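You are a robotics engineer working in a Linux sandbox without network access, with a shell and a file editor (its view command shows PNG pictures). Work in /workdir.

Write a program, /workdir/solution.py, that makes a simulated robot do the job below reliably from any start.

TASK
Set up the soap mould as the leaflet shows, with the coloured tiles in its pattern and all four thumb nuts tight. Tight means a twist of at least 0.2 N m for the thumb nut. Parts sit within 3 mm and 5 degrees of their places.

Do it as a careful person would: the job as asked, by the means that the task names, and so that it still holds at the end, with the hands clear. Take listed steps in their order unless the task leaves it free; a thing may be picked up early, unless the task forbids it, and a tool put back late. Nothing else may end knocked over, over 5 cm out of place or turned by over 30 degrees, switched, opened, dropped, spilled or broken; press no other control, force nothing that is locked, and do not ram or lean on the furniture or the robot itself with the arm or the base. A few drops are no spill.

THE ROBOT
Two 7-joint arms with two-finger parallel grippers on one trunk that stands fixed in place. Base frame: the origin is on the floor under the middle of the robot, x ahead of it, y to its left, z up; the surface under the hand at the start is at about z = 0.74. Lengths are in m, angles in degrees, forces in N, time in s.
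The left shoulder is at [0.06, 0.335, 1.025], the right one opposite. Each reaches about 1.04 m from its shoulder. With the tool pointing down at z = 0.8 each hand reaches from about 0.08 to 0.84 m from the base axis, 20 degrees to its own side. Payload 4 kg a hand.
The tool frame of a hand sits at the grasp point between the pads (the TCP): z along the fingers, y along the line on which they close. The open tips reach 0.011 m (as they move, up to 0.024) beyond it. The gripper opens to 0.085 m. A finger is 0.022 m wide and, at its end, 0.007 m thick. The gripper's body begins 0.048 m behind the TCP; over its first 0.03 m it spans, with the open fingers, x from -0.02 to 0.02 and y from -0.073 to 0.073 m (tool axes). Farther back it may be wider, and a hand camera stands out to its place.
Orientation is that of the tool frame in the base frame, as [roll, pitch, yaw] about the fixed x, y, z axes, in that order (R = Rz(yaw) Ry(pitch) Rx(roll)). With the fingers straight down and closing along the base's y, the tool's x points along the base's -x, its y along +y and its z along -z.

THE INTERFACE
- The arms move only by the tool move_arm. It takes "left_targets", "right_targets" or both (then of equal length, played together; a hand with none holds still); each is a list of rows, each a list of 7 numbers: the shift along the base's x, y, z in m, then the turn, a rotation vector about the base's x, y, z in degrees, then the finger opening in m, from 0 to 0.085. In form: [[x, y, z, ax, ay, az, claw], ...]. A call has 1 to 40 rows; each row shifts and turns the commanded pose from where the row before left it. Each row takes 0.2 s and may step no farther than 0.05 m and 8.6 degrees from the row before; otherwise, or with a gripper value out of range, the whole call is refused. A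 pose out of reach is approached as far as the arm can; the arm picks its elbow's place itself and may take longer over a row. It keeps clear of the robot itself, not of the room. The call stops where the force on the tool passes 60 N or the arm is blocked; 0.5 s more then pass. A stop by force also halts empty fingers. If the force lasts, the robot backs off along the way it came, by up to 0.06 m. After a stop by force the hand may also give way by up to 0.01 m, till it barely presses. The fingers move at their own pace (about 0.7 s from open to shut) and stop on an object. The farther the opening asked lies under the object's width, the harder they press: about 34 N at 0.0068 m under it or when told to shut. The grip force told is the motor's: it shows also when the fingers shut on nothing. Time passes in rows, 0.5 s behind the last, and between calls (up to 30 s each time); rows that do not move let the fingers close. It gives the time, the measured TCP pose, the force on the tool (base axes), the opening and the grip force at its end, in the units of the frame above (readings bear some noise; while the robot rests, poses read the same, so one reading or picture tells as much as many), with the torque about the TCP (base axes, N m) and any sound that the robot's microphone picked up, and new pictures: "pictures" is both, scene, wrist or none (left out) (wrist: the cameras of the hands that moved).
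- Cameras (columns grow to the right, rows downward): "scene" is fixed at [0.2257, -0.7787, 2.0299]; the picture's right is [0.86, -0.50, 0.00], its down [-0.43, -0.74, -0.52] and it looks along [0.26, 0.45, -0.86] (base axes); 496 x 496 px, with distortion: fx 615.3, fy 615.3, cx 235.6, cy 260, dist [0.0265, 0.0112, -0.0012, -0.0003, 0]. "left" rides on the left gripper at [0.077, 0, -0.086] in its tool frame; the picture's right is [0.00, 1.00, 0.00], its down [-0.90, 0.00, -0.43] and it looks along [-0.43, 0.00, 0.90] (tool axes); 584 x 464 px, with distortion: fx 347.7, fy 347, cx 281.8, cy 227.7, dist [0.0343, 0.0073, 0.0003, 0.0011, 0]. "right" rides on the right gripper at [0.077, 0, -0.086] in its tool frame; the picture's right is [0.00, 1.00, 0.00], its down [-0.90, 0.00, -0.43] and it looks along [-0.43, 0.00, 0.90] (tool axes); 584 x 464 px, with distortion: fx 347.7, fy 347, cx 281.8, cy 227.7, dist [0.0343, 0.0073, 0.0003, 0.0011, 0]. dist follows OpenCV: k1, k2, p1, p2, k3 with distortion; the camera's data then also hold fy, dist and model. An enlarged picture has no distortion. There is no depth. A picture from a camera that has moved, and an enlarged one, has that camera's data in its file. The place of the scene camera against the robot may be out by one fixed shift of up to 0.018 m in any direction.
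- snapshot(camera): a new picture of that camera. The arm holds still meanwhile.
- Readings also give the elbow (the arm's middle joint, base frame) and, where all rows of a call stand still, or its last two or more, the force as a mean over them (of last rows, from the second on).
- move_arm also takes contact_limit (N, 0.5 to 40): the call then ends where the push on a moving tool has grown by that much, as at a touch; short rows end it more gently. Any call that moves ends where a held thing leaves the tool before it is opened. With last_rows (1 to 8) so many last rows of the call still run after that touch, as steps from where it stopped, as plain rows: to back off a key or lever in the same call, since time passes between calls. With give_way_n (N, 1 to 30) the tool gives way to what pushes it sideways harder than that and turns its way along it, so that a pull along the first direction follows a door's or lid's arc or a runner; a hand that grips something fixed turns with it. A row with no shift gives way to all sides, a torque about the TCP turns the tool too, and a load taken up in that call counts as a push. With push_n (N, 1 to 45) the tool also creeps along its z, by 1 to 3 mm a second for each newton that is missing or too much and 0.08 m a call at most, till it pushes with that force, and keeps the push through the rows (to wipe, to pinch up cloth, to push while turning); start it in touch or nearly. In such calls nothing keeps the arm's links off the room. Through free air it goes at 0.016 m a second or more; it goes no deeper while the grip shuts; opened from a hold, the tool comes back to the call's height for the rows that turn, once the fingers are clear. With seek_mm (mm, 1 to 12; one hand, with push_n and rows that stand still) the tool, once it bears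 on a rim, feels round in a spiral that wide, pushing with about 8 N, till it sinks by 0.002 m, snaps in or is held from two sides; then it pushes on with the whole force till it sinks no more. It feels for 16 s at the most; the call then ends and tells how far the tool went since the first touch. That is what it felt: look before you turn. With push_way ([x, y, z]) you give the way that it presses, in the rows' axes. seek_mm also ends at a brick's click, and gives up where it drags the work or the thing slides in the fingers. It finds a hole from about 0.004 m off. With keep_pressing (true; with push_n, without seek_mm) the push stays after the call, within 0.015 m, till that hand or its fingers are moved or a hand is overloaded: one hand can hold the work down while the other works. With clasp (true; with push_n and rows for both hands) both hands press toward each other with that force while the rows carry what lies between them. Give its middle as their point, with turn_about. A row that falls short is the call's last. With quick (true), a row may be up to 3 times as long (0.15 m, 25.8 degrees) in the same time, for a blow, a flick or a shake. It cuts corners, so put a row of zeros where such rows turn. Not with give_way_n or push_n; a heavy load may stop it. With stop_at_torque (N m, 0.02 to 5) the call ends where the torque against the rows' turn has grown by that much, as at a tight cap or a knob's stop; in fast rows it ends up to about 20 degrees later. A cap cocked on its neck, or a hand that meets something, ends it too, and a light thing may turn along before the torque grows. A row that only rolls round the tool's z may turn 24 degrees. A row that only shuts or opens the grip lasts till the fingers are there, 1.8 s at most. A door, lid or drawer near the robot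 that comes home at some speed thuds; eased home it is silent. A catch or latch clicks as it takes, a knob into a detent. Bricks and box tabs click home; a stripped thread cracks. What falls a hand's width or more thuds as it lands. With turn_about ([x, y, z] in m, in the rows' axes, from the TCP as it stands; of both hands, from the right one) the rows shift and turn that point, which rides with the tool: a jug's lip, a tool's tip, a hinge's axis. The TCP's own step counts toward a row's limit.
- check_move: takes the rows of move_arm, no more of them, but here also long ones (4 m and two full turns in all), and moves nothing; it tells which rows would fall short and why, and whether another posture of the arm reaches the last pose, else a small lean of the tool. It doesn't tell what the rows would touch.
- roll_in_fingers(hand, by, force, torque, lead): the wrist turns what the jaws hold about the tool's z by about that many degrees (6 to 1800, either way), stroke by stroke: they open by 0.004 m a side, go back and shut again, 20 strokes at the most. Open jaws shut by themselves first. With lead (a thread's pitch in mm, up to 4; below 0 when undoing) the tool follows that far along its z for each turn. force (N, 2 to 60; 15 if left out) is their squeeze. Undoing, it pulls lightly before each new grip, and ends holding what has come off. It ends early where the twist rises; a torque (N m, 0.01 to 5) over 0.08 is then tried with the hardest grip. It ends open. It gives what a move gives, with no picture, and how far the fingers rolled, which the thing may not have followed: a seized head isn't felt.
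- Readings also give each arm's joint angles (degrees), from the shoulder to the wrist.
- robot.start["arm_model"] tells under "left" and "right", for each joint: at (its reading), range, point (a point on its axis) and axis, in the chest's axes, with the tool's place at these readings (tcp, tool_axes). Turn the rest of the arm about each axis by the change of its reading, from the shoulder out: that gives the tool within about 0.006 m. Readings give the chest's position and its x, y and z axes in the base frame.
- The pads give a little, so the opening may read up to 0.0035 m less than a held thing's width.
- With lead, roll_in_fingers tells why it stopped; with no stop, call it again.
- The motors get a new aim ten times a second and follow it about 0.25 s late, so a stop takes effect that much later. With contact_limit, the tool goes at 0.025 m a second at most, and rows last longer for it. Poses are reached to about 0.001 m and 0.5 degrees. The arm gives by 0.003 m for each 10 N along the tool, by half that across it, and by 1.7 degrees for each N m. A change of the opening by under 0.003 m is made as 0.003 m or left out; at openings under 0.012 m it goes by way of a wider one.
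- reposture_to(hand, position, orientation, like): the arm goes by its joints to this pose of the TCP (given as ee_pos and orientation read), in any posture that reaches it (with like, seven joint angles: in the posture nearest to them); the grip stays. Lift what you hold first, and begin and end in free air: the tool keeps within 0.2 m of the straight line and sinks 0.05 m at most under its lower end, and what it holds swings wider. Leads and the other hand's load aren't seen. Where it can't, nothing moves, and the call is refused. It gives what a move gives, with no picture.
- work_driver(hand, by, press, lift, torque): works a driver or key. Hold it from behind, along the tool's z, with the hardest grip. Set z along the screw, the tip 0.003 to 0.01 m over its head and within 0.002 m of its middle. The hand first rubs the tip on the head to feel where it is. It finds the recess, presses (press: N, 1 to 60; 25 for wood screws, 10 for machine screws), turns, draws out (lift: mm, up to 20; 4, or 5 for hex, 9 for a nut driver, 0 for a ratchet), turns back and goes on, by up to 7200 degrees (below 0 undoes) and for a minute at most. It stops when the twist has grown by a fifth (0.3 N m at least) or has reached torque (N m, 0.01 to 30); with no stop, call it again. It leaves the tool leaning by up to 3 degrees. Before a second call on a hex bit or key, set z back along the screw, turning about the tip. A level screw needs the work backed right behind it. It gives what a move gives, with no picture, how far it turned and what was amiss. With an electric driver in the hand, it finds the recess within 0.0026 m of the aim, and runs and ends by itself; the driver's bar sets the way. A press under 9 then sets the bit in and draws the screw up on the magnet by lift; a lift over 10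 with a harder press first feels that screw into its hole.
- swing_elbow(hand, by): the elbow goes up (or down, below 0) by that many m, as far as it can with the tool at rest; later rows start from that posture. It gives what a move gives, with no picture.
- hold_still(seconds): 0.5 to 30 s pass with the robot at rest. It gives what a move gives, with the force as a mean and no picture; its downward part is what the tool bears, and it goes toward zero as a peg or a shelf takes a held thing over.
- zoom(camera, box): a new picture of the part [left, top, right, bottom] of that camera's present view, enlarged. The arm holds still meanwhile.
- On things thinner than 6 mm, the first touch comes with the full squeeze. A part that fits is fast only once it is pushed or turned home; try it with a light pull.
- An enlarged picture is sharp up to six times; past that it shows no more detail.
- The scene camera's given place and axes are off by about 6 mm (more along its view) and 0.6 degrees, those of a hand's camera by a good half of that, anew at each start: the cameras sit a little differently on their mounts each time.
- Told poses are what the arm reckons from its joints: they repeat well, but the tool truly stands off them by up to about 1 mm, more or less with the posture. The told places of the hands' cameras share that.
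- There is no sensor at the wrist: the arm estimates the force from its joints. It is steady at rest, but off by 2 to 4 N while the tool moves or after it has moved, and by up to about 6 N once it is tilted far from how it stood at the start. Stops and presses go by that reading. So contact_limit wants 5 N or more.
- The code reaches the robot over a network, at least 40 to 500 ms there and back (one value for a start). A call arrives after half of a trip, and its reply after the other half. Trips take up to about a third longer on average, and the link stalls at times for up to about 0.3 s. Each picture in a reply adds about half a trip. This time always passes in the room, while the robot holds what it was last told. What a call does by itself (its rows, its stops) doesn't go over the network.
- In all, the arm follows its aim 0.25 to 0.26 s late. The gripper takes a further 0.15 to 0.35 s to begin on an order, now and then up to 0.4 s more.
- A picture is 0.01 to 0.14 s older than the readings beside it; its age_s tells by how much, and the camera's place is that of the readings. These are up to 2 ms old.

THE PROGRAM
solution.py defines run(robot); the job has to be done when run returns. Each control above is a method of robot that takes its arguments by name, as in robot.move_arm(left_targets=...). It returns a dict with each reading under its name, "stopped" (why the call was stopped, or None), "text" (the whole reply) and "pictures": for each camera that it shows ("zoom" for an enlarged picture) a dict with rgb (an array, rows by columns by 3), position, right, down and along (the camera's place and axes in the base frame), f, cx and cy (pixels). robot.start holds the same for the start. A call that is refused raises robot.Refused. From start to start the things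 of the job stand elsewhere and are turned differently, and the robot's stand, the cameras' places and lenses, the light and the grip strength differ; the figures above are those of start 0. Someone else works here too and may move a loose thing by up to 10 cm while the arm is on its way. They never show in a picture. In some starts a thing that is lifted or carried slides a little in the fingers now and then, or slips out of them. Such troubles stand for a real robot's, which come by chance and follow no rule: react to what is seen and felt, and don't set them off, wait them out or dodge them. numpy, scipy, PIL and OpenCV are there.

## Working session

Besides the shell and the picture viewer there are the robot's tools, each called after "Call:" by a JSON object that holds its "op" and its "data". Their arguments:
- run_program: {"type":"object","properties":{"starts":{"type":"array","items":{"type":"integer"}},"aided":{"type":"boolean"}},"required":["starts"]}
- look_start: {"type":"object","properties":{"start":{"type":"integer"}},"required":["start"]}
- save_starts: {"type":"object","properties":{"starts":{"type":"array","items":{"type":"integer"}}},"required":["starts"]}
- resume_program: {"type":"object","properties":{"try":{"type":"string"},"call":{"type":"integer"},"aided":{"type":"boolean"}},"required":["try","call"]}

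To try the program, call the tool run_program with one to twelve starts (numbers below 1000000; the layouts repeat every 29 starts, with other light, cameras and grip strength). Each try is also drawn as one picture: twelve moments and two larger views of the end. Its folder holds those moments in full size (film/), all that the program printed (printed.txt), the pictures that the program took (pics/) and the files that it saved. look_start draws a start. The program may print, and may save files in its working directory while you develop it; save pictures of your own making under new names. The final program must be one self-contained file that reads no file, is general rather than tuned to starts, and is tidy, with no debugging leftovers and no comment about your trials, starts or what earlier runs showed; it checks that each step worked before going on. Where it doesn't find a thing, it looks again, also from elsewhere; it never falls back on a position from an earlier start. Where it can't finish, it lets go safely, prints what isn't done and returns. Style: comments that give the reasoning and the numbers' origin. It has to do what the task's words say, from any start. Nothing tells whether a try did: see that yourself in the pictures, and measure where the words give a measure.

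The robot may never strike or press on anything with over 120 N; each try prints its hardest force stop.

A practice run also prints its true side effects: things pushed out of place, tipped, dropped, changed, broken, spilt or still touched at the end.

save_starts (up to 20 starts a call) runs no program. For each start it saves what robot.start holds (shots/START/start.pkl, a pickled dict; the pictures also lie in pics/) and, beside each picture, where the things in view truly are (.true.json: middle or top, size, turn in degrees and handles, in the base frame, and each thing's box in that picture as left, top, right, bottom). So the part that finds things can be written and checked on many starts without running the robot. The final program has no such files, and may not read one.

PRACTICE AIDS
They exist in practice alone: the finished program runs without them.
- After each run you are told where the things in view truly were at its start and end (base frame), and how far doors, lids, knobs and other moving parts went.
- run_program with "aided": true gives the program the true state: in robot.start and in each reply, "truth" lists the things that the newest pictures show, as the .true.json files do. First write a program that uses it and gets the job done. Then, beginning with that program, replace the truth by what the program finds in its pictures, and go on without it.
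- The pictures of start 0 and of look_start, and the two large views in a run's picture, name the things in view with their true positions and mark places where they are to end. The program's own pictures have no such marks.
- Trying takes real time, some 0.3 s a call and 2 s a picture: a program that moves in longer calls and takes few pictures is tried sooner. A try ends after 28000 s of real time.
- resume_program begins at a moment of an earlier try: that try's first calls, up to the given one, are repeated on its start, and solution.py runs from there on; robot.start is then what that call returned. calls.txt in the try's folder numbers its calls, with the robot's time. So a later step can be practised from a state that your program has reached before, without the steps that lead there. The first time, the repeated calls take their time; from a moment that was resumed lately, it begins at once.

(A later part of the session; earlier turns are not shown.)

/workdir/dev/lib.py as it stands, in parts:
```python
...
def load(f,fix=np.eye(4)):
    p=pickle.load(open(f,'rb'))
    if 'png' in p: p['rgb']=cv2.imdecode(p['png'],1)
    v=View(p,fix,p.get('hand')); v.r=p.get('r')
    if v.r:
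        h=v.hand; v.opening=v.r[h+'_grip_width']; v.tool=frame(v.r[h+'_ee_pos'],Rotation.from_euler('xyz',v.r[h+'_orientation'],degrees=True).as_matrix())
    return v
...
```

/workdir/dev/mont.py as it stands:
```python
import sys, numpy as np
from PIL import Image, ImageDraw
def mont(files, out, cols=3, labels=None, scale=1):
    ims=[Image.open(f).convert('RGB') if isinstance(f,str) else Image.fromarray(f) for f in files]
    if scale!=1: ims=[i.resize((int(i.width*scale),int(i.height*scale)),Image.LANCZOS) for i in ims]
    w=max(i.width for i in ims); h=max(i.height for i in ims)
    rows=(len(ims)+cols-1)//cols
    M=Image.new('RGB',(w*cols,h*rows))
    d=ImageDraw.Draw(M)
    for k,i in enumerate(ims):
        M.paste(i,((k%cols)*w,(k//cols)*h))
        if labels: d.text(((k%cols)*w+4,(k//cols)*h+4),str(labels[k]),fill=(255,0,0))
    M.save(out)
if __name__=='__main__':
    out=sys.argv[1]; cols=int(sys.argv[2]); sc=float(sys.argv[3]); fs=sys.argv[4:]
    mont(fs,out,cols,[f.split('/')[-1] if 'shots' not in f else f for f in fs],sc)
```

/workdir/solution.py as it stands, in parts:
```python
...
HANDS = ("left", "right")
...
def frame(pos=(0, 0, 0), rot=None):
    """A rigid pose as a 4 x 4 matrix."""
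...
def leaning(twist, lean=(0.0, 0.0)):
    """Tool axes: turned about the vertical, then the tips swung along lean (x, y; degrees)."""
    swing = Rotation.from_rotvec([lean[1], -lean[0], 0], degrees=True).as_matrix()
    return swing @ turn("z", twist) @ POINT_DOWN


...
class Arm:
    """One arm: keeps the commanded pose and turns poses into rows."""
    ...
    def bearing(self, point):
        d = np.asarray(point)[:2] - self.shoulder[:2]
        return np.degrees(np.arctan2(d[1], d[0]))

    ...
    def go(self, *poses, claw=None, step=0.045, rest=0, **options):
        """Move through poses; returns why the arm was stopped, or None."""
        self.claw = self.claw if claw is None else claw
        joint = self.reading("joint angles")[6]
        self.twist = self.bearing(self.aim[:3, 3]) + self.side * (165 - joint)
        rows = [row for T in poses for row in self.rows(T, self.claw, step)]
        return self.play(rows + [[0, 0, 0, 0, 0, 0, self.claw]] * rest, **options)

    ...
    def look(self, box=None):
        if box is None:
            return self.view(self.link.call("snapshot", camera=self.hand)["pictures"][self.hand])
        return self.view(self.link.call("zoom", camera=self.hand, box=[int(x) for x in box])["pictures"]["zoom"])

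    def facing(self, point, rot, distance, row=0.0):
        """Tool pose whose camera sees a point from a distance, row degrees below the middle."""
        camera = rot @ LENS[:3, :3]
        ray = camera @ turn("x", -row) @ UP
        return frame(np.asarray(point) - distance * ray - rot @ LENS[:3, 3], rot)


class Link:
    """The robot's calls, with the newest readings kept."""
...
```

Call:
{"op": "run_program", "data": {"starts": [29,30,31,32,33,34,35,36,37,38,39,40]}}

```text
start 29: the program ran to its end; ended at 32 s after 18 calls; force stops 0; side effects: none; picture: runs/008_start29/film.png
truly, at the start (base frame, m): soap mould base middle [0.583, -0.012, 0.772], turned 167.0 degrees; mould tile middle [0.497, -0.527, 0.749], turned 55.0 degrees; mould tile middle [0.671, -0.603, 0.749], turned -153.0 degrees; mould tile middle [0.742, -0.368, 0.749], turned -177.0 degrees; mould tile middle [0.656, -0.463, 0.749], turned -55.0 degrees; mould tile middle [0.594, -0.214, 0.749], turned -95.0 degrees; mould tile middle [0.84, -0.412, 0.749], turned -33.0 degrees; mould tile middle [0.809, -0.142, 0.749], turned 132.0 degrees; mould tile middle [0.716, -0.186, 0.749], turned 157.0 degrees; grooved side middle [0.539, 0.249, 0.76], turned -102.0 degrees; grooved side middle [0.447, 0.309, 0.76], turned -102.0 degrees; end board middle [0.773, 0.401, 0.76], turned 45.0 degrees; end board middle [0.628, 0.467, 0.76], turned -97.0 degrees; short divider middle [0.704, 0.25, 0.768], turned 0.0 degrees; short divider middle [0.704, 0.208, 0.768], turned 0.0 degrees; short divider middle [0.704, 0.166, 0.768], turned 0.0 degrees
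truly, at the end (base frame, m): soap mould base middle [0.583, -0.012, 0.772], turned 167.0 degrees; mould tile middle [0.497, -0.527, 0.749], turned 55.0 degrees; mould tile middle [0.671, -0.603, 0.749], turned -153.0 degrees; mould tile middle [0.742, -0.368, 0.749], turned -177.0 degrees; mould tile middle [0.656, -0.463, 0.749], turned -55.0 degrees; mould tile middle [0.594, -0.214, 0.749], turned -95.0 degrees; mould tile middle [0.84, -0.412, 0.749], turned -33.0 degrees; mould tile middle [0.809, -0.142, 0.749], turned 132.0 degrees; mould tile middle [0.716, -0.186, 0.749], turned 157.0 degrees; grooved side middle [0.539, 0.249, 0.76], turned -102.0 degrees; grooved side middle [0.447, 0.309, 0.76], turned -102.0 degrees; end board middle [0.773, 0.401, 0.76], turned 45.0 degrees; short divider middle [0.704, 0.25, 0.768], turned 0.0 degrees; short divider middle [0.704, 0.208, 0.768], turned 0.0 degrees; short divider middle [0.704, 0.166, 0.768], turned 0.0 degrees; long divider middle [0.608, 0.25, 0.768], turned -90.0 degrees

start 30: the program ran to its end; ended at 40 s after 18 calls; force stops 0; side effects: none; picture: runs/008_start30/film.png
truly, at the start (base frame, m): soap mould base middle [0.683, -0.061, 0.772], turned 88.0 degrees; mould tile middle [0.698, -0.347, 0.749], turned 177.0 degrees; mould tile middle [0.44, -0.438, 0.749], turned 31.0 degrees; mould tile middle [0.843, -0.461, 0.749], turned 12.0 degrees; mould tile middle [0.52, -0.277, 0.749], turned -31.0 degrees; mould tile middle [0.55, -0.468, 0.749], turned 4.0 degrees; mould tile middle [0.542, -0.155, 0.749], turned 3.0 degrees; mould tile middle [0.419, -0.277, 0.749], turned -135.0 degrees; mould tile middle [0.431, -0.197, 0.749], turned -83.0 degrees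; grooved side middle [0.494, 0.074, 0.76], turned 90.0 degrees; grooved side middle [0.423, 0.156, 0.76], turned 102.0 degrees; end board middle [0.62, 0.453, 0.76], turned 132.0 degrees; end board middle [0.481, 0.422, 0.76], turned 159.0 degrees; short divider middle [0.647, 0.24, 0.768], turned 3.0 degrees; short divider middle [0.649, 0.199, 0.768], turned 3.0 degrees; short divider middle [0.652, 0.157, 0.768], turned 3.0 degrees
truly, at the end (base frame, m): soap mould base middle [0.683, -0.061, 0.772], turned 88.0 degrees; mould tile middle [0.698, -0.347, 0.749], turned 177.0 degrees; mould tile middle [0.44, -0.438, 0.749], turned 31.0 degrees; mould tile middle [0.843, -0.461, 0.749], turned 12.0 degrees; mould tile middle [0.52, -0.277, 0.749], turned -31.0 degrees; mould tile middle [0.55, -0.468, 0.749], turned 4.0 degrees; mould tile middle [0.542, -0.155, 0.749], turned 3.0 degrees; mould tile middle [0.419, -0.277, 0.749], turned -135.0 degrees; mould tile middle [0.431, -0.197, 0.749], turned -83.0 degrees; grooved side middle [0.494, 0.074, 0.76], turned 90.0 degrees; grooved side middle [0.423, 0.156, 0.76], turned 102.0 degrees; end board middle [0.62, 0.453, 0.76], turned 132.0 degrees; end board middle [0.481, 0.422, 0.76], turned 159.0 degrees; short divider middle [0.647, 0.24, 0.768], turned 3.0 degrees; short divider middle [0.649, 0.199, 0.768], turned 3.0 degrees; short divider middle [0.652, 0.157, 0.768], turned 3.0 degrees

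start 31: the program ran to its end; ended at 37 s after 18 calls; force stops 0; side effects: none; picture: runs/008_start31/film.png
truly, at the start (base frame, m): soap mould base middle [0.633, -0.021, 0.772], turned 90.0 degrees; mould tile middle [0.385, -0.065, 0.749], turned 13.0 degrees; mould tile middle [0.472, -0.288, 0.749], turned 71.0 degrees; mould tile middle [0.636, -0.305, 0.749], turned -53.0 degrees; mould tile middle [0.737, -0.413, 0.749], turned 75.0 degrees; mould tile middle [0.501, -0.41, 0.749], turned -100.0 degrees; mould tile middle [0.375, -0.385, 0.749], turned -167.0 degrees; mould tile middle [0.61, -0.512, 0.749], turned -112.0 degrees; mould tile middle [0.603, -0.423, 0.749], turned -31.0 degrees; grooved side middle [0.438, 0.279, 0.76], turned -89.0 degrees; grooved side middle [0.375, 0.303, 0.76], turned 92.0 degrees; end board middle [0.507, 0.465, 0.76], turned -82.0 degrees; end board middle [0.719, 0.207, 0.76], turned -178.0 degrees; short divider middle [0.593, 0.258, 0.768], turned 1.0 degrees; short divider middle [0.594, 0.216, 0.768], turned 1.0 degrees; short divider middle [0.595, 0.174, 0.768], turned 1.0 degrees
truly, at the end (base frame, m): soap mould base middle [0.633, -0.021, 0.772], turned 90.0 degrees; mould tile middle [0.385, -0.065, 0.749], turned 13.0 degrees; mould tile middle [0.472, -0.288, 0.749], turned 71.0 degrees; mould tile middle [0.636, -0.305, 0.749], turned -53.0 degrees; mould tile middle [0.737, -0.413, 0.749], turned 75.0 degrees; mould tile middle [0.501, -0.41, 0.749], turned -100.0 degrees; mould tile middle [0.375, -0.385, 0.749], turned -167.0 degrees; mould tile middle [0.61, -0.512, 0.749], turned -112.0 degrees; mould tile middle [0.603, -0.423, 0.749], turned -31.0 degrees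; grooved side middle [0.438, 0.279, 0.76], turned -89.0 degrees; grooved side middle [0.375, 0.303, 0.76], turned 92.0 degrees; end board middle [0.507, 0.465, 0.76], turned -82.0 degrees; end board middle [0.719, 0.207, 0.76], turned -178.0 degrees; short divider middle [0.593, 0.258, 0.768], turned 1.0 degrees; short divider middle [0.594, 0.216, 0.768], turned 1.0 degrees; short divider middle [0.595, 0.174, 0.768], turned 1.0 degrees

start 32: the program ran to its end; ended at 35 s after 18 calls; force stops 0; side effects: none; picture: runs/008_start32/film.png
truly, at the start (base frame, m): soap mould base middle [0.537, 0.015, 0.772], turned 3.0 degrees; mould tile middle [0.474, -0.292, 0.749], turned 134.0 degrees; mould tile middle [0.559, -0.304, 0.749], turned -10.0 degrees; mould tile middle [0.774, -0.478, 0.749], turned 75.0 degrees; mould tile middle [0.743, -0.249, 0.749], turned 71.0 degrees; mould tile middle [0.483, -0.436, 0.749], turned -172.0 degrees; mould tile middle [0.659, -0.297, 0.749], turned 124.0 degrees; mould tile middle [0.582, -0.449, 0.749], turned 42.0 degrees; mould tile middle [0.624, -0.131, 0.749], turned -57.0 degrees; grooved side middle [0.497, 0.264, 0.76], turned -88.0 degrees; grooved side middle [0.439, 0.295, 0.76], turned 89.0 degrees; end board middle [0.536, 0.336, 0.76], turned 178.0 degrees; end board middle [0.756, -0.095, 0.76], turned 175.0 degrees; short divider middle [0.686, 0.255, 0.768], turned -15.0 degrees; short divider middle [0.675, 0.215, 0.768], turned -15.0 degrees; short divider middle [0.664, 0.174, 0.768], turned -15.0 degrees
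truly, at the end (base frame, m): soap mould base middle [0.537, 0.015, 0.772], turned 3.0 degrees; mould tile middle [0.474, -0.292, 0.749], turned 134.0 degrees; mould tile middle [0.559, -0.304, 0.749], turned -10.0 degrees; mould tile middle [0.774, -0.478, 0.749], turned 75.0 degrees; mould tile middle [0.743, -0.249, 0.749], turned 71.0 degrees; mould tile middle [0.483, -0.436, 0.749], turned -172.0 degrees; mould tile middle [0.659, -0.297, 0.749], turned 124.0 degrees; mould tile middle [0.582, -0.449, 0.749], turned 42.0 degrees; mould tile middle [0.624, -0.131, 0.749], turned -57.0 degrees; grooved side middle [0.497, 0.264, 0.76], turned -88.0 degrees; grooved side middle [0.439, 0.295, 0.76], turned 89.0 degrees; end board middle [0.536, 0.336, 0.76], turned 178.0 degrees; end board middle [0.756, -0.095, 0.76], turned 175.0 degrees; short divider middle [0.686, 0.255, 0.768], turned -15.0 degrees; short divider middle [0.675, 0.215, 0.768], turned -15.0 degrees; short divider middle [0.664, 0.174, 0.768], turned -15.0 degrees

start 33: the program ran to its end; ended at 29 s after 18 calls; force stops 0; side effects: none; picture: runs/008_start33/film.png
truly, at the start (base frame, m): soap mould base middle [0.632, 0.004, 0.772], turned -73.0 degrees; mould tile middle [0.448, -0.357, 0.749], turned -162.0 degrees; mould tile middle [0.533, -0.404, 0.749], turned 4.0 degrees; mould tile middle [0.727, -0.286, 0.749], turned 168.0 degrees; mould tile middle [0.426, 0.036, 0.749], turned -89.0 degrees; mould tile middle [0.746, -0.405, 0.749], turned -59.0 degrees; mould tile middle [0.429, -0.146, 0.749], turned 125.0 degrees; mould tile middle [0.806, -0.26, 0.749], turned -155.0 degrees; mould tile middle [0.655, -0.496, 0.749], turned -40.0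 degrees; grooved side middle [0.508, 0.32, 0.76], turned 92.0 degrees; grooved side middle [0.421, 0.214, 0.76], turned -74.0 degrees; end board middle [0.686, 0.461, 0.765], turned -14.0 degrees; end board middle [0.685, 0.349, 0.768], turned -80.0 degrees; short divider middle [0.693, 0.308, 0.768], turned 10.0 degrees; short divider middle [0.7, 0.266, 0.768], turned 10.0 degrees; short divider middle [0.708, 0.225, 0.768], turned 10.0 degrees
truly, at the end (base frame, m): soap mould base middle [0.632, 0.004, 0.772], turned -73.0 degrees; mould tile middle [0.448, -0.357, 0.749], turned -162.0 degrees; mould tile middle [0.533, -0.404, 0.749], turned 4.0 degrees; mould tile middle [0.727, -0.286, 0.749], turned 168.0 degrees; mould tile middle [0.426, 0.036, 0.749], turned -89.0 degrees; mould tile middle [0.746, -0.405, 0.749], turned -59.0 degrees; mould tile middle [0.429, -0.146, 0.749], turned 125.0 degrees; mould tile middle [0.806, -0.26, 0.749], turned -155.0 degrees; mould tile middle [0.655, -0.496, 0.749], turned -40.0 degrees; grooved side middle [0.508, 0.32, 0.76], turned 92.0 degrees; grooved side middle [0.421, 0.214, 0.76], turned -74.0 degrees; end board middle [0.686, 0.461, 0.765], turned -14.0 degrees; end board middle [0.685, 0.349, 0.768], turned -80.0 degrees; short divider middle [0.693, 0.308, 0.768], turned 10.0 degrees; short divider middle [0.7, 0.266, 0.768], turned 10.0 degrees; short divider middle [0.708, 0.225, 0.768], turned 10.0 degrees

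start 34: the program ran to its end; ended at 41 s after 18 calls; force stops 0; side effects: none; picture: runs/008_start34/film.png
truly, at the start (base frame, m): soap mould base middle [0.544, 0.057, 0.772], turned 176.0 degrees; mould tile middle [0.563, -0.105, 0.749], turned -91.0 degrees; mould tile middle [0.528, -0.218, 0.749], turned -130.0 degrees; mould tile middle [0.587, -0.314, 0.749], turned 156.0 degrees; mould tile middle [0.481, 0.242, 0.749], turned 64.0 degrees; mould tile middle [0.738, -0.16, 0.749], turned 78.0 degrees; mould tile middle [0.442, -0.102, 0.749], turned 158.0 degrees; mould tile middle [0.439, -0.286, 0.749], turned -166.0 degrees; mould tile middle [0.418, -0.412, 0.749], turned -58.0 degrees; grooved side middle [0.547, 0.406, 0.76], turned -92.0 degrees; grooved side middle [0.423, 0.436, 0.76], turned 81.0 degrees; end board middle [0.586, 0.56, 0.76], turned -80.0 degrees; end board middle [0.704, 0.357, 0.768], turned -85.0 degrees; short divider middle [0.708, 0.316, 0.768], turned 5.0 degrees; short divider middle [0.712, 0.274, 0.768], turned 5.0 degrees; short divider middle [0.716, 0.232, 0.768], turned 5.0 degrees
truly, at the end (base frame, m): soap mould base middle [0.544, 0.057, 0.772], turned 176.0 degrees; mould tile middle [0.563, -0.105, 0.749], turned -91.0 degrees; mould tile middle [0.528, -0.218, 0.749], turned -130.0 degrees; mould tile middle [0.587, -0.314, 0.749], turned 156.0 degrees; mould tile middle [0.481, 0.242, 0.749], turned 64.0 degrees; mould tile middle [0.738, -0.16, 0.749], turned 78.0 degrees; mould tile middle [0.442, -0.102, 0.749], turned 158.0 degrees; mould tile middle [0.439, -0.286, 0.749], turned -166.0 degrees; mould tile middle [0.418, -0.412, 0.749], turned -58.0 degrees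; grooved side middle [0.547, 0.406, 0.76], turned -92.0 degrees; grooved side middle [0.423, 0.436, 0.76], turned 81.0 degrees; end board middle [0.586, 0.56, 0.76], turned -80.0 degrees; end board middle [0.704, 0.357, 0.768], turned -85.0 degrees; short divider middle [0.708, 0.316, 0.768], turned 5.0 degrees; short divider middle [0.712, 0.274, 0.768], turned 5.0 degrees; short divider middle [0.716, 0.232, 0.768], turned 5.0 degrees

start 35: the program ran to its end; ended at 35 s after 18 calls; force stops 0; side effects: none; picture: runs/008_start35/film.png
truly, at the start (base frame, m): soap mould base middle [0.735, 0.068, 0.772], turned -90.0 degrees; mould tile middle [0.725, -0.125, 0.749], turned -72.0 degrees; mould tile middle [0.634, -0.476, 0.749], turned 70.0 degrees; mould tile middle [0.621, -0.334, 0.749], turned -149.0 degrees; mould tile middle [0.823, -0.141, 0.749], turned 89.0 degrees; mould tile middle [0.835, -0.284, 0.749], turned 103.0 degrees; mould tile middle [0.545, -0.123, 0.749], turned -100.0 degrees; mould tile middle [0.521, 0.03, 0.749], turned -11.0 degrees; mould tile middle [0.544, -0.311, 0.749], turned -89.0 degrees; grooved side middle [0.568, 0.364, 0.76], turned -90.0 degrees; grooved side middle [0.513, 0.265, 0.76], turned -82.0 degrees; end board middle [0.876, 0.459, 0.76], turned -161.0 degrees; end board middle [0.595, 0.534, 0.76], turned 104.0 degrees; short divider middle [0.754, 0.35, 0.768], turned 0.0 degrees; short divider middle [0.754, 0.308, 0.768], turned 0.0 degrees; short divider middle [0.754, 0.266, 0.768], turned 0.0 degrees
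truly, at the end (base frame, m): soap mould base middle [0.735, 0.068, 0.772], turned -90.0 degrees; mould tile middle [0.725, -0.125, 0.749], turned -72.0 degrees; mould tile middle [0.634, -0.476, 0.749], turned 70.0 degrees; mould tile middle [0.621, -0.334, 0.749], turned -149.0 degrees; mould tile middle [0.823, -0.141, 0.749], turned 89.0 degrees; mould tile middle [0.835, -0.284, 0.749], turned 103.0 degrees; mould tile middle [0.545, -0.123, 0.749], turned -100.0 degrees; mould tile middle [0.521, 0.03, 0.749], turned -11.0 degrees; mould tile middle [0.544, -0.311, 0.749], turned -89.0 degrees; grooved side middle [0.568, 0.364, 0.76], turned -90.0 degrees; grooved side middle [0.513, 0.265, 0.76], turned -82.0 degrees; end board middle [0.876, 0.459, 0.76], turned -161.0 degrees; end board middle [0.595, 0.534, 0.76], turned 104.0 degrees; short divider middle [0.754, 0.35, 0.768], turned 0.0 degrees; short divider middle [0.754, 0.308, 0.768], turned 0.0 degrees; short divider middle [0.754, 0.266, 0.768], turned 0.0 degrees

start 36: the program ran to its end; ended at 33 s after 18 calls; force stops 0; side effects: none; picture: runs/008_start36/film.png
truly, at the start (base frame, m): soap mould base middle [0.54, -0.05, 0.772], turned -90.0 degrees; mould tile middle [0.769, -0.323, 0.749], turned -179.0 degrees; mould tile middle [0.705, -0.112, 0.749], turned 168.0 degrees; mould tile middle [0.784, -0.461, 0.749], turned -30.0 degrees; mould tile middle [0.398, -0.238, 0.749], turned -57.0 degrees; mould tile middle [0.56, -0.262, 0.749], turned 32.0 degrees; mould tile middle [0.366, 0.002, 0.749], turned -16.0 degrees; mould tile middle [0.392, -0.549, 0.749], turned 168.0 degrees; mould tile middle [0.515, -0.598, 0.749], turned 96.0 degrees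; grooved side middle [0.499, 0.304, 0.76], turned -93.0 degrees; grooved side middle [0.363, 0.185, 0.76], turned 84.0 degrees; end board middle [0.57, 0.45, 0.76], turned 88.0 degrees; end board middle [0.67, 0.286, 0.768], turned -88.0 degrees; short divider middle [0.671, 0.244, 0.768], turned 2.0 degrees; short divider middle [0.672, 0.202, 0.768], turned 2.0 degrees; short divider middle [0.674, 0.16, 0.768], turned 2.0 degrees
truly, at the end (base frame, m): soap mould base middle [0.54, -0.05, 0.772], turned -90.0 degrees; mould tile middle [0.769, -0.323, 0.749], turned -179.0 degrees; mould tile middle [0.705, -0.112, 0.749], turned 168.0 degrees; mould tile middle [0.784, -0.461, 0.749], turned -30.0 degrees; mould tile middle [0.398, -0.238, 0.749], turned -57.0 degrees; mould tile middle [0.56, -0.262, 0.749], turned 32.0 degrees; mould tile middle [0.366, 0.002, 0.749], turned -16.0 degrees; mould tile middle [0.392, -0.549, 0.749], turned 168.0 degrees; mould tile middle [0.515, -0.598, 0.749], turned 96.0 degrees; grooved side middle [0.499, 0.304, 0.76], turned -93.0 degrees; grooved side middle [0.363, 0.185, 0.76], turned 84.0 degrees; end board middle [0.57, 0.45, 0.76], turned 88.0 degrees; end board middle [0.67, 0.286, 0.768], turned -88.0 degrees; short divider middle [0.671, 0.244, 0.768], turned 2.0 degrees; short divider middle [0.672, 0.202, 0.768], turned 2.0 degrees; short divider middle [0.674, 0.16, 0.768], turned 2.0 degrees

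start 37: the program ran to its end; ended at 39 s after 18 calls; force stops 0; side effects: none; picture: runs/008_start37/film.png
truly, at the start (base frame, m): soap mould base middle [0.491, 0.14, 0.772], turned 6.0 degrees; mould tile middle [0.666, -0.362, 0.749], turned -131.0 degrees; mould tile middle [0.701, -0.11, 0.749], turned 67.0 degrees; mould tile middle [0.483, -0.187, 0.749], turned 113.0 degrees; mould tile middle [0.696, 0.158, 0.749], turned 114.0 degrees; mould tile middle [0.469, -0.352, 0.749], turned -13.0 degrees; mould tile middle [0.7, 0.039, 0.749], turned -70.0 degrees; mould tile middle [0.672, -0.202, 0.749], turned -32.0 degrees; mould tile middle [0.532, -0.112, 0.749], turned -66.0 degrees; grooved side middle [0.446, 0.515, 0.76], turned 90.0 degrees; grooved side middle [0.395, 0.437, 0.76], turned -87.0 degrees; end board middle [0.547, 0.554, 0.76], turned 80.0 degrees; end board middle [0.611, 0.42, 0.768], turned -91.0 degrees; short divider middle [0.61, 0.378, 0.768], turned -1.0 degrees; short divider middle [0.609, 0.336, 0.768], turned -1.0 degrees; short divider middle [0.608, 0.294, 0.768], turned -1.0 degrees
truly, at the end (base frame, m): soap mould base middle [0.491, 0.14, 0.772], turned 6.0 degrees; mould tile middle [0.666, -0.362, 0.749], turned -131.0 degrees; mould tile middle [0.701, -0.11, 0.749], turned 67.0 degrees; mould tile middle [0.483, -0.187, 0.749], turned 113.0 degrees; mould tile middle [0.696, 0.158, 0.749], turned 114.0 degrees; mould tile middle [0.469, -0.352, 0.749], turned -13.0 degrees; mould tile middle [0.7, 0.039, 0.749], turned -70.0 degrees; mould tile middle [0.672, -0.202, 0.749], turned -32.0 degrees; mould tile middle [0.532, -0.112, 0.749], turned -66.0 degrees; grooved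 side middle [0.446, 0.515, 0.76], turned 90.0 degrees; grooved side middle [0.395, 0.437, 0.76], turned -87.0 degrees; end board middle [0.611, 0.42, 0.768], turned -91.0 degrees; short divider middle [0.61, 0.378, 0.768], turned -1.0 degrees; short divider middle [0.609, 0.336, 0.768], turned -1.0 degrees; short divider middle [0.608, 0.294, 0.768], turned -1.0 degrees; long divider middle [0.514, 0.38, 0.768], turned -91.0 degrees

start 38: the program ran to its end; ended at 33 s after 18 calls; force stops 0; side effects: none; picture: runs/008_start38/film.png
truly, at the start (base frame, m): soap mould base middle [0.689, -0.042, 0.772], turned 10.0 degrees; mould tile middle [0.638, -0.596, 0.749], turned 10.0 degrees; mould tile middle [0.797, -0.552, 0.749], turned 98.0 degrees; mould tile middle [0.786, -0.244, 0.749], turned 25.0 degrees; mould tile middle [0.476, -0.039, 0.749], turned 126.0 degrees; mould tile middle [0.703, -0.332, 0.749], turned 47.0 degrees; mould tile middle [0.477, -0.456, 0.749], turned 30.0 degrees; mould tile middle [0.467, -0.127, 0.749], turned -50.0 degrees; mould tile middle [0.481, -0.27, 0.749], turned -139.0 degrees; grooved side middle [0.526, 0.248, 0.76], turned -89.0 degrees; grooved side middle [0.455, 0.229, 0.76], turned 95.0 degrees; end board middle [0.776, 0.369, 0.76], turned 50.0 degrees; end board middle [0.599, 0.102, 0.76], turned 91.0 degrees; short divider middle [0.689, 0.261, 0.768], turned -1.0 degrees; short divider middle [0.688, 0.219, 0.768], turned -1.0 degrees; short divider middle [0.687, 0.177, 0.768], turned -1.0 degrees
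truly, at the end (base frame, m): soap mould base middle [0.689, -0.042, 0.772], turned 10.0 degrees; mould tile middle [0.638, -0.596, 0.749], turned 10.0 degrees; mould tile middle [0.797, -0.552, 0.749], turned 98.0 degrees; mould tile middle [0.786, -0.244, 0.749], turned 25.0 degrees; mould tile middle [0.476, -0.039, 0.749], turned 126.0 degrees; mould tile middle [0.703, -0.332, 0.749], turned 47.0 degrees; mould tile middle [0.477, -0.456, 0.749], turned 30.0 degrees; mould tile middle [0.467, -0.127, 0.749], turned -50.0 degrees; mould tile middle [0.481, -0.27, 0.749], turned -139.0 degrees; grooved side middle [0.526, 0.248, 0.76], turned -89.0 degrees; grooved side middle [0.455, 0.229, 0.76], turned 95.0 degrees; end board middle [0.776, 0.369, 0.76], turned 50.0 degrees; end board middle [0.599, 0.102, 0.76], turned 91.0 degrees; short divider middle [0.689, 0.261, 0.768], turned -1.0 degrees; short divider middle [0.688, 0.219, 0.768], turned -1.0 degrees; short divider middle [0.687, 0.177, 0.768], turned -1.0 degrees

start 39: the program ran to its end; ended at 34 s after 18 calls; force stops 0; side effects: none; picture: runs/008_start39/film.png
truly, at the start (base frame, m): soap mould base middle [0.565, 0.099, 0.772], turned 9.0 degrees; mould tile middle [0.595, -0.36, 0.749], turned -46.0 degrees; mould tile middle [0.38, 0.008, 0.749], turned 2.0 degrees; mould tile middle [0.601, -0.484, 0.749], turned 43.0 degrees; mould tile middle [0.415, -0.228, 0.749], turned -97.0 degrees; mould tile middle [0.385, -0.074, 0.749], turned 157.0 degrees; mould tile middle [0.593, -0.12, 0.749], turned -134.0 degrees; mould tile middle [0.674, -0.06, 0.749], turned 99.0 degrees; mould tile middle [0.47, -0.133, 0.749], turned 17.0 degrees; grooved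 side middle [0.44, 0.37, 0.76], turned -90.0 degrees; grooved side middle [0.377, 0.364, 0.76], turned -97.0 degrees; end board middle [0.647, 0.537, 0.764], turned -13.0 degrees; end board middle [0.593, 0.429, 0.768], turned -71.0 degrees; short divider middle [0.607, 0.389, 0.768], turned 19.0 degrees; short divider middle [0.62, 0.349, 0.768], turned 19.0 degrees; short divider middle [0.634, 0.31, 0.768], turned 19.0 degrees
truly, at the end (base frame, m): soap mould base middle [0.565, 0.099, 0.772], turned 9.0 degrees; mould tile middle [0.595, -0.36, 0.749], turned -46.0 degrees; mould tile middle [0.38, 0.008, 0.749], turned 2.0 degrees; mould tile middle [0.601, -0.484, 0.749], turned 43.0 degrees; mould tile middle [0.415, -0.228, 0.749], turned -97.0 degrees; mould tile middle [0.385, -0.074, 0.749], turned 157.0 degrees; mould tile middle [0.593, -0.12, 0.749], turned -134.0 degrees; mould tile middle [0.674, -0.06, 0.749], turned 99.0 degrees; mould tile middle [0.47, -0.133, 0.749], turned 17.0 degrees; grooved side middle [0.44, 0.37, 0.76], turned -90.0 degrees; grooved side middle [0.377, 0.364, 0.76], turned -97.0 degrees; end board middle [0.647, 0.537, 0.764], turned -13.0 degrees; end board middle [0.593, 0.429, 0.768], turned -71.0 degrees; short divider middle [0.607, 0.389, 0.768], turned 19.0 degrees; short divider middle [0.62, 0.349, 0.768], turned 19.0 degrees; short divider middle [0.634, 0.31, 0.768], turned 19.0 degrees

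start 40: the program ran to its end; ended at 32 s after 18 calls; force stops 0; side effects: none; picture: runs/008_start40/film.png
truly, at the start (base frame, m): soap mould base middle [0.59, -0.05, 0.772], turned -90.0 degrees; mould tile middle [0.428, -0.101, 0.749], turned -115.0 degrees; mould tile middle [0.441, -0.187, 0.749], turned 105.0 degrees; mould tile middle [0.75, -0.356, 0.749], turned -34.0 degrees; mould tile middle [0.741, -0.112, 0.749], turned -14.0 degrees; mould tile middle [0.543, -0.29, 0.749], turned -13.0 degrees; mould tile middle [0.737, 0.024, 0.749], turned -79.0 degrees; mould tile middle [0.651, -0.281, 0.749], turned 150.0 degrees; mould tile middle [0.436, -0.298, 0.749], turned -152.0 degrees; grooved side middle [0.51, 0.281, 0.76], turned -92.0 degrees; grooved side middle [0.43, 0.255, 0.76], turned 103.0 degrees; end board middle [0.771, 0.374, 0.76], turned -159.0 degrees; end board middle [0.66, 0.398, 0.766], turned -15.0 degrees; short divider middle [0.658, 0.264, 0.768], turned -1.0 degrees; short divider middle [0.658, 0.222, 0.768], turned -1.0 degrees; short divider middle [0.657, 0.18, 0.768], turned -1.0 degrees
truly, at the end (base frame, m): soap mould base middle [0.59, -0.05, 0.772], turned -90.0 degrees; mould tile middle [0.428, -0.101, 0.749], turned -115.0 degrees; mould tile middle [0.441, -0.187, 0.749], turned 105.0 degrees; mould tile middle [0.75, -0.356, 0.749], turned -34.0 degrees; mould tile middle [0.741, -0.112, 0.749], turned -14.0 degrees; mould tile middle [0.543, -0.29, 0.749], turned -13.0 degrees; mould tile middle [0.737, 0.024, 0.749], turned -79.0 degrees; mould tile middle [0.651, -0.281, 0.749], turned 150.0 degrees; mould tile middle [0.436, -0.298, 0.749], turned -152.0 degrees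; grooved side middle [0.51, 0.281, 0.76], turned -92.0 degrees; grooved side middle [0.43, 0.255, 0.76], turned 103.0 degrees; end board middle [0.771, 0.374, 0.76], turned -159.0 degrees; end board middle [0.66, 0.398, 0.766], turned -15.0 degrees; short divider middle [0.658, 0.264, 0.768], turned -1.0 degrees; short divider middle [0.658, 0.222, 0.768], turned -1.0 degrees; short divider middle [0.657, 0.18, 0.768], turned -1.0 degrees
```

```bash
cd /workdir
cut -c1-200 runs/008_start35/calls.log | grep -v snapshot | awk '{print $1,$2,$NF}' | tr '\n' ';'; cd dev; python3 - <<'E'
from lib import *
ims=[]
for s in (35,):
    for f in sorted(glob.glob(f'/workdir/runs/008_start{s}/p*.pkl')): ims.append(load(f).rgb.astype(np.uint8))
for s in (30,31,32,37,39):
    ims.append(load(sorted(glob.glob(f'/workdir/runs/008_start{s}/p*.pkl'))[-1]).rgb.astype(np.uint8))
mont(ims,'v/a.png',4,scale=.85)
E
```

```text
1 t=3.1 q7=115.9;2 t=7.1 q7=113.2;3 t=9.2 q7=108.6;5 t=11.9 q7=86.4;7 t=14.6 q7=62.8;9 t=18.3 q7=117.4;10 t=21.0 q7=103.4;12 t=23.6 q7=80.7;14 t=26.2 q7=58.4;16 t=30.8 q7=126.2;18 t=35.0 q7=115.0;# real 28.8747;
```

View /workdir/dev/v/a.png

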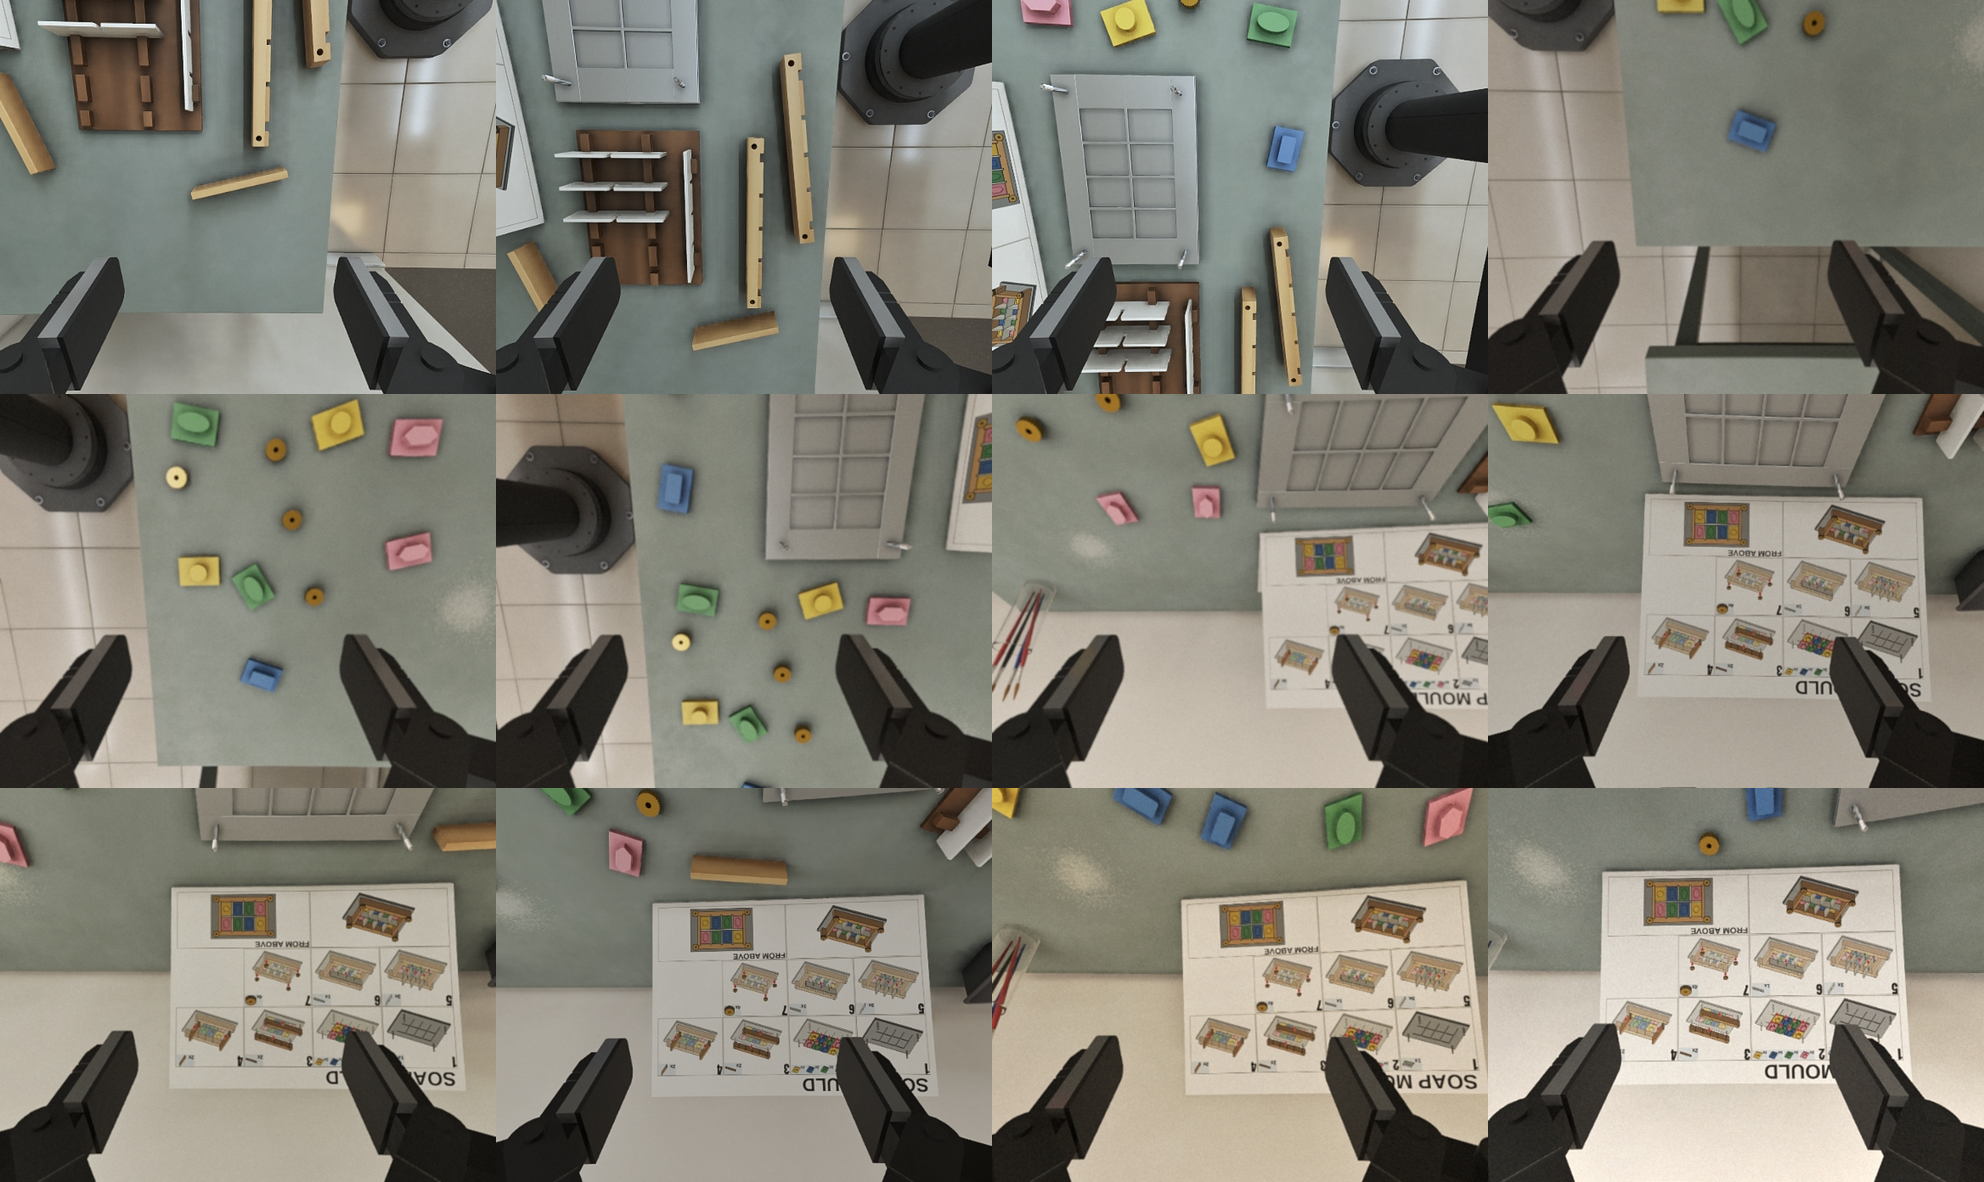

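```bash
cd /workdir/dev; cat > collect.py <<'E'
def run(robot):
    link=Link(robot); arms={h:Arm(link,h) for h in HANDS}
    b=[t for t in robot.start['truth'] if 'base' in t['name']][0]; X=np.r_[b['centre'][:2],0.754]
    def park(a): a.go(frame((0.38,0.5*a.side,1.08),leaning(90*a.side)))
    for a in arms.values(): park(a)
    for a in arms.values():
        az=a.bearing(X)
        for k,(tw,ln,dist) in enumerate([(50,-15,.3),(90,10,.24),(170,-20,.33),(180,5,.22),(260,-10,.3),(270,0,.24)]):
            t=az+tw*a.side; fwd=np.array([np.cos(np.radians(t)),np.sin(np.radians(t))])
            a.go(a.facing(X,leaning(t,fwd*ln),dist,-6),rest=2); a.look()
            if k==3:
                for g in (0.085,0.05,0.025,0.0):
                    a.go(claw=g,rest=3)
                    if g>0.04: a.look((20,250,280,456)); a.look((290,250,550,456))
                    else: a.look((152,240,412,446))
                a.go(claw=0.085,rest=3)
        park(a)
E
cat ../src/[0-8]*.py collect.py harness.py > ../solution.py
```

```text
(no output)
```

Call:
{"op": "run_program", "data": {"starts": [61,65,72], "aided": true}}

```text
start 61: the program ran to its end; ended at 85 s after 50 calls; force stops 0; side effects: none; picture: runs/009_start61/film.png
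truly, at the start (base frame, m): soap mould base middle [0.537, 0.015, 0.772], turned 3.0 degrees; mould tile middle [0.474, -0.292, 0.749], turned 134.0 degrees; mould tile middle [0.559, -0.304, 0.749], turned -10.0 degrees; mould tile middle [0.774, -0.478, 0.749], turned 75.0 degrees; mould tile middle [0.743, -0.249, 0.749], turned 71.0 degrees; mould tile middle [0.483, -0.436, 0.749], turned -172.0 degrees; mould tile middle [0.659, -0.297, 0.749], turned 124.0 degrees; mould tile middle [0.582, -0.449, 0.749], turned 42.0 degrees; mould tile middle [0.624, -0.131, 0.749], turned -57.0 degrees; grooved side middle [0.497, 0.264, 0.76], turned -88.0 degrees; grooved side middle [0.439, 0.295, 0.76], turned 89.0 degrees; end board middle [0.536, 0.336, 0.76], turned 178.0 degrees; end board middle [0.756, -0.095, 0.76], turned 175.0 degrees; short divider middle [0.686, 0.255, 0.768], turned -15.0 degrees; short divider middle [0.675, 0.215, 0.768], turned -15.0 degrees; short divider middle [0.664, 0.174, 0.768], turned -15.0 degrees
truly, at the end (base frame, m): soap mould base middle [0.537, 0.015, 0.772], turned 3.0 degrees; mould tile middle [0.474, -0.292, 0.749], turned 134.0 degrees; mould tile middle [0.559, -0.304, 0.749], turned -10.0 degrees; mould tile middle [0.774, -0.478, 0.749], turned 75.0 degrees; mould tile middle [0.743, -0.249, 0.749], turned 71.0 degrees; mould tile middle [0.483, -0.436, 0.749], turned -172.0 degrees; mould tile middle [0.659, -0.297, 0.749], turned 124.0 degrees; mould tile middle [0.582, -0.449, 0.749], turned 42.0 degrees; mould tile middle [0.624, -0.131, 0.749], turned -57.0 degrees; grooved side middle [0.497, 0.264, 0.76], turned -88.0 degrees; grooved side middle [0.439, 0.295, 0.76], turned 89.0 degrees; end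 board middle [0.536, 0.336, 0.76], turned 178.0 degrees; end board middle [0.756, -0.095, 0.76], turned 175.0 degrees; short divider middle [0.686, 0.255, 0.768], turned -15.0 degrees; short divider middle [0.675, 0.215, 0.768], turned -15.0 degrees; short divider middle [0.664, 0.174, 0.768], turned -15.0 degrees

start 65: the program ran to its end; ended at 86 s after 50 calls; force stops 0; side effects: none; picture: runs/009_start65/film.png
truly, at the start (base frame, m): soap mould base middle [0.54, -0.05, 0.772], turned -90.0 degrees; mould tile middle [0.769, -0.323, 0.749], turned -179.0 degrees; mould tile middle [0.705, -0.112, 0.749], turned 168.0 degrees; mould tile middle [0.784, -0.461, 0.749], turned -30.0 degrees; mould tile middle [0.398, -0.238, 0.749], turned -57.0 degrees; mould tile middle [0.56, -0.262, 0.749], turned 32.0 degrees; mould tile middle [0.366, 0.002, 0.749], turned -16.0 degrees; mould tile middle [0.392, -0.549, 0.749], turned 168.0 degrees; mould tile middle [0.515, -0.598, 0.749], turned 96.0 degrees; grooved side middle [0.499, 0.304, 0.76], turned -93.0 degrees; grooved side middle [0.363, 0.185, 0.76], turned 84.0 degrees; end board middle [0.57, 0.45, 0.76], turned 88.0 degrees; end board middle [0.67, 0.286, 0.768], turned -88.0 degrees; short divider middle [0.671, 0.244, 0.768], turned 2.0 degrees; short divider middle [0.672, 0.202, 0.768], turned 2.0 degrees; short divider middle [0.674, 0.16, 0.768], turned 2.0 degrees
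truly, at the end (base frame, m): soap mould base middle [0.54, -0.05, 0.772], turned -90.0 degrees; mould tile middle [0.769, -0.323, 0.749], turned -179.0 degrees; mould tile middle [0.705, -0.112, 0.749], turned 168.0 degrees; mould tile middle [0.784, -0.461, 0.749], turned -30.0 degrees; mould tile middle [0.398, -0.238, 0.749], turned -57.0 degrees; mould tile middle [0.56, -0.262, 0.749], turned 32.0 degrees; mould tile middle [0.366, 0.002, 0.749], turned -16.0 degrees; mould tile middle [0.392, -0.549, 0.749], turned 168.0 degrees; mould tile middle [0.515, -0.598, 0.749], turned 96.0 degrees; grooved side middle [0.499, 0.304, 0.76], turned -93.0 degrees; grooved side middle [0.363, 0.185, 0.76], turned 84.0 degrees; end board middle [0.57, 0.45, 0.76], turned 88.0 degrees; end board middle [0.67, 0.286, 0.768], turned -88.0 degrees; short divider middle [0.671, 0.244, 0.768], turned 2.0 degrees; short divider middle [0.672, 0.202, 0.768], turned 2.0 degrees; short divider middle [0.674, 0.16, 0.768], turned 2.0 degrees

start 72: the program ran to its end; ended at 69 s after 50 calls; force stops 0; side effects: none; picture: runs/009_start72/film.png
truly, at the start (base frame, m): soap mould base middle [0.524, -0.07, 0.772], turned -90.0 degrees; mould tile middle [0.368, -0.206, 0.749], turned -140.0 degrees; mould tile middle [0.451, -0.341, 0.749], turned -90.0 degrees; mould tile middle [0.639, -0.511, 0.749], turned -22.0 degrees; mould tile middle [0.38, -0.424, 0.749], turned 18.0 degrees; mould tile middle [0.644, -0.352, 0.749], turned 22.0 degrees; mould tile middle [0.441, -0.56, 0.749], turned 69.0 degrees; mould tile middle [0.469, -0.42, 0.749], turned -25.0 degrees; mould tile middle [0.656, -0.269, 0.749], turned 124.0 degrees; grooved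 side middle [0.434, 0.204, 0.76], turned -96.0 degrees; grooved side middle [0.36, 0.311, 0.76], turned -96.0 degrees; end board middle [0.633, 0.446, 0.765], turned -39.0 degrees; end board middle [0.542, 0.095, 0.76], turned -91.0 degrees; short divider middle [0.609, 0.295, 0.768], turned 15.0 degrees; short divider middle [0.62, 0.255, 0.768], turned 15.0 degrees; short divider middle [0.631, 0.214, 0.768], turned 15.0 degrees
truly, at the end (base frame, m): soap mould base middle [0.524, -0.07, 0.772], turned -90.0 degrees; mould tile middle [0.368, -0.206, 0.749], turned -140.0 degrees; mould tile middle [0.451, -0.341, 0.749], turned -90.0 degrees; mould tile middle [0.639, -0.511, 0.749], turned -22.0 degrees; mould tile middle [0.38, -0.424, 0.749], turned 18.0 degrees; mould tile middle [0.644, -0.352, 0.749], turned 22.0 degrees; mould tile middle [0.441, -0.56, 0.749], turned 69.0 degrees; mould tile middle [0.469, -0.42, 0.749], turned -25.0 degrees; mould tile middle [0.656, -0.269, 0.749], turned 124.0 degrees; grooved side middle [0.434, 0.204, 0.76], turned -96.0 degrees; grooved side middle [0.36, 0.311, 0.76], turned -96.0 degrees; end board middle [0.633, 0.446, 0.765], turned -39.0 degrees; end board middle [0.542, 0.095, 0.76], turned -91.0 degrees; short divider middle [0.609, 0.295, 0.768], turned 15.0 degrees; short divider middle [0.631, 0.214, 0.768], turned 15.0 degrees; long divider middle [0.517, 0.271, 0.768], turned -75.0 degrees
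```

```bash
cd /workdir/dev; python3 - <<'E'
from lib import *
fs=sorted(glob.glob('/workdir/runs/009_start61/p*.pkl')); print([f[-8:-4] for f in fs])
mont([load(f).rgb.astype(np.uint8) for f in [fs[i] for i in (4,5,8,9,18,20)]],'v/a.png',3)
E
```

```text
['0004', '0006', '0008', '0010', '0012', '0013', '0015', '0016', '0018', '0020', '0023', '0025', '0028', '0030', '0032', '0034', '0036', '0037', '0039', '0040', '0042', '0044', '0047', '0049']
```

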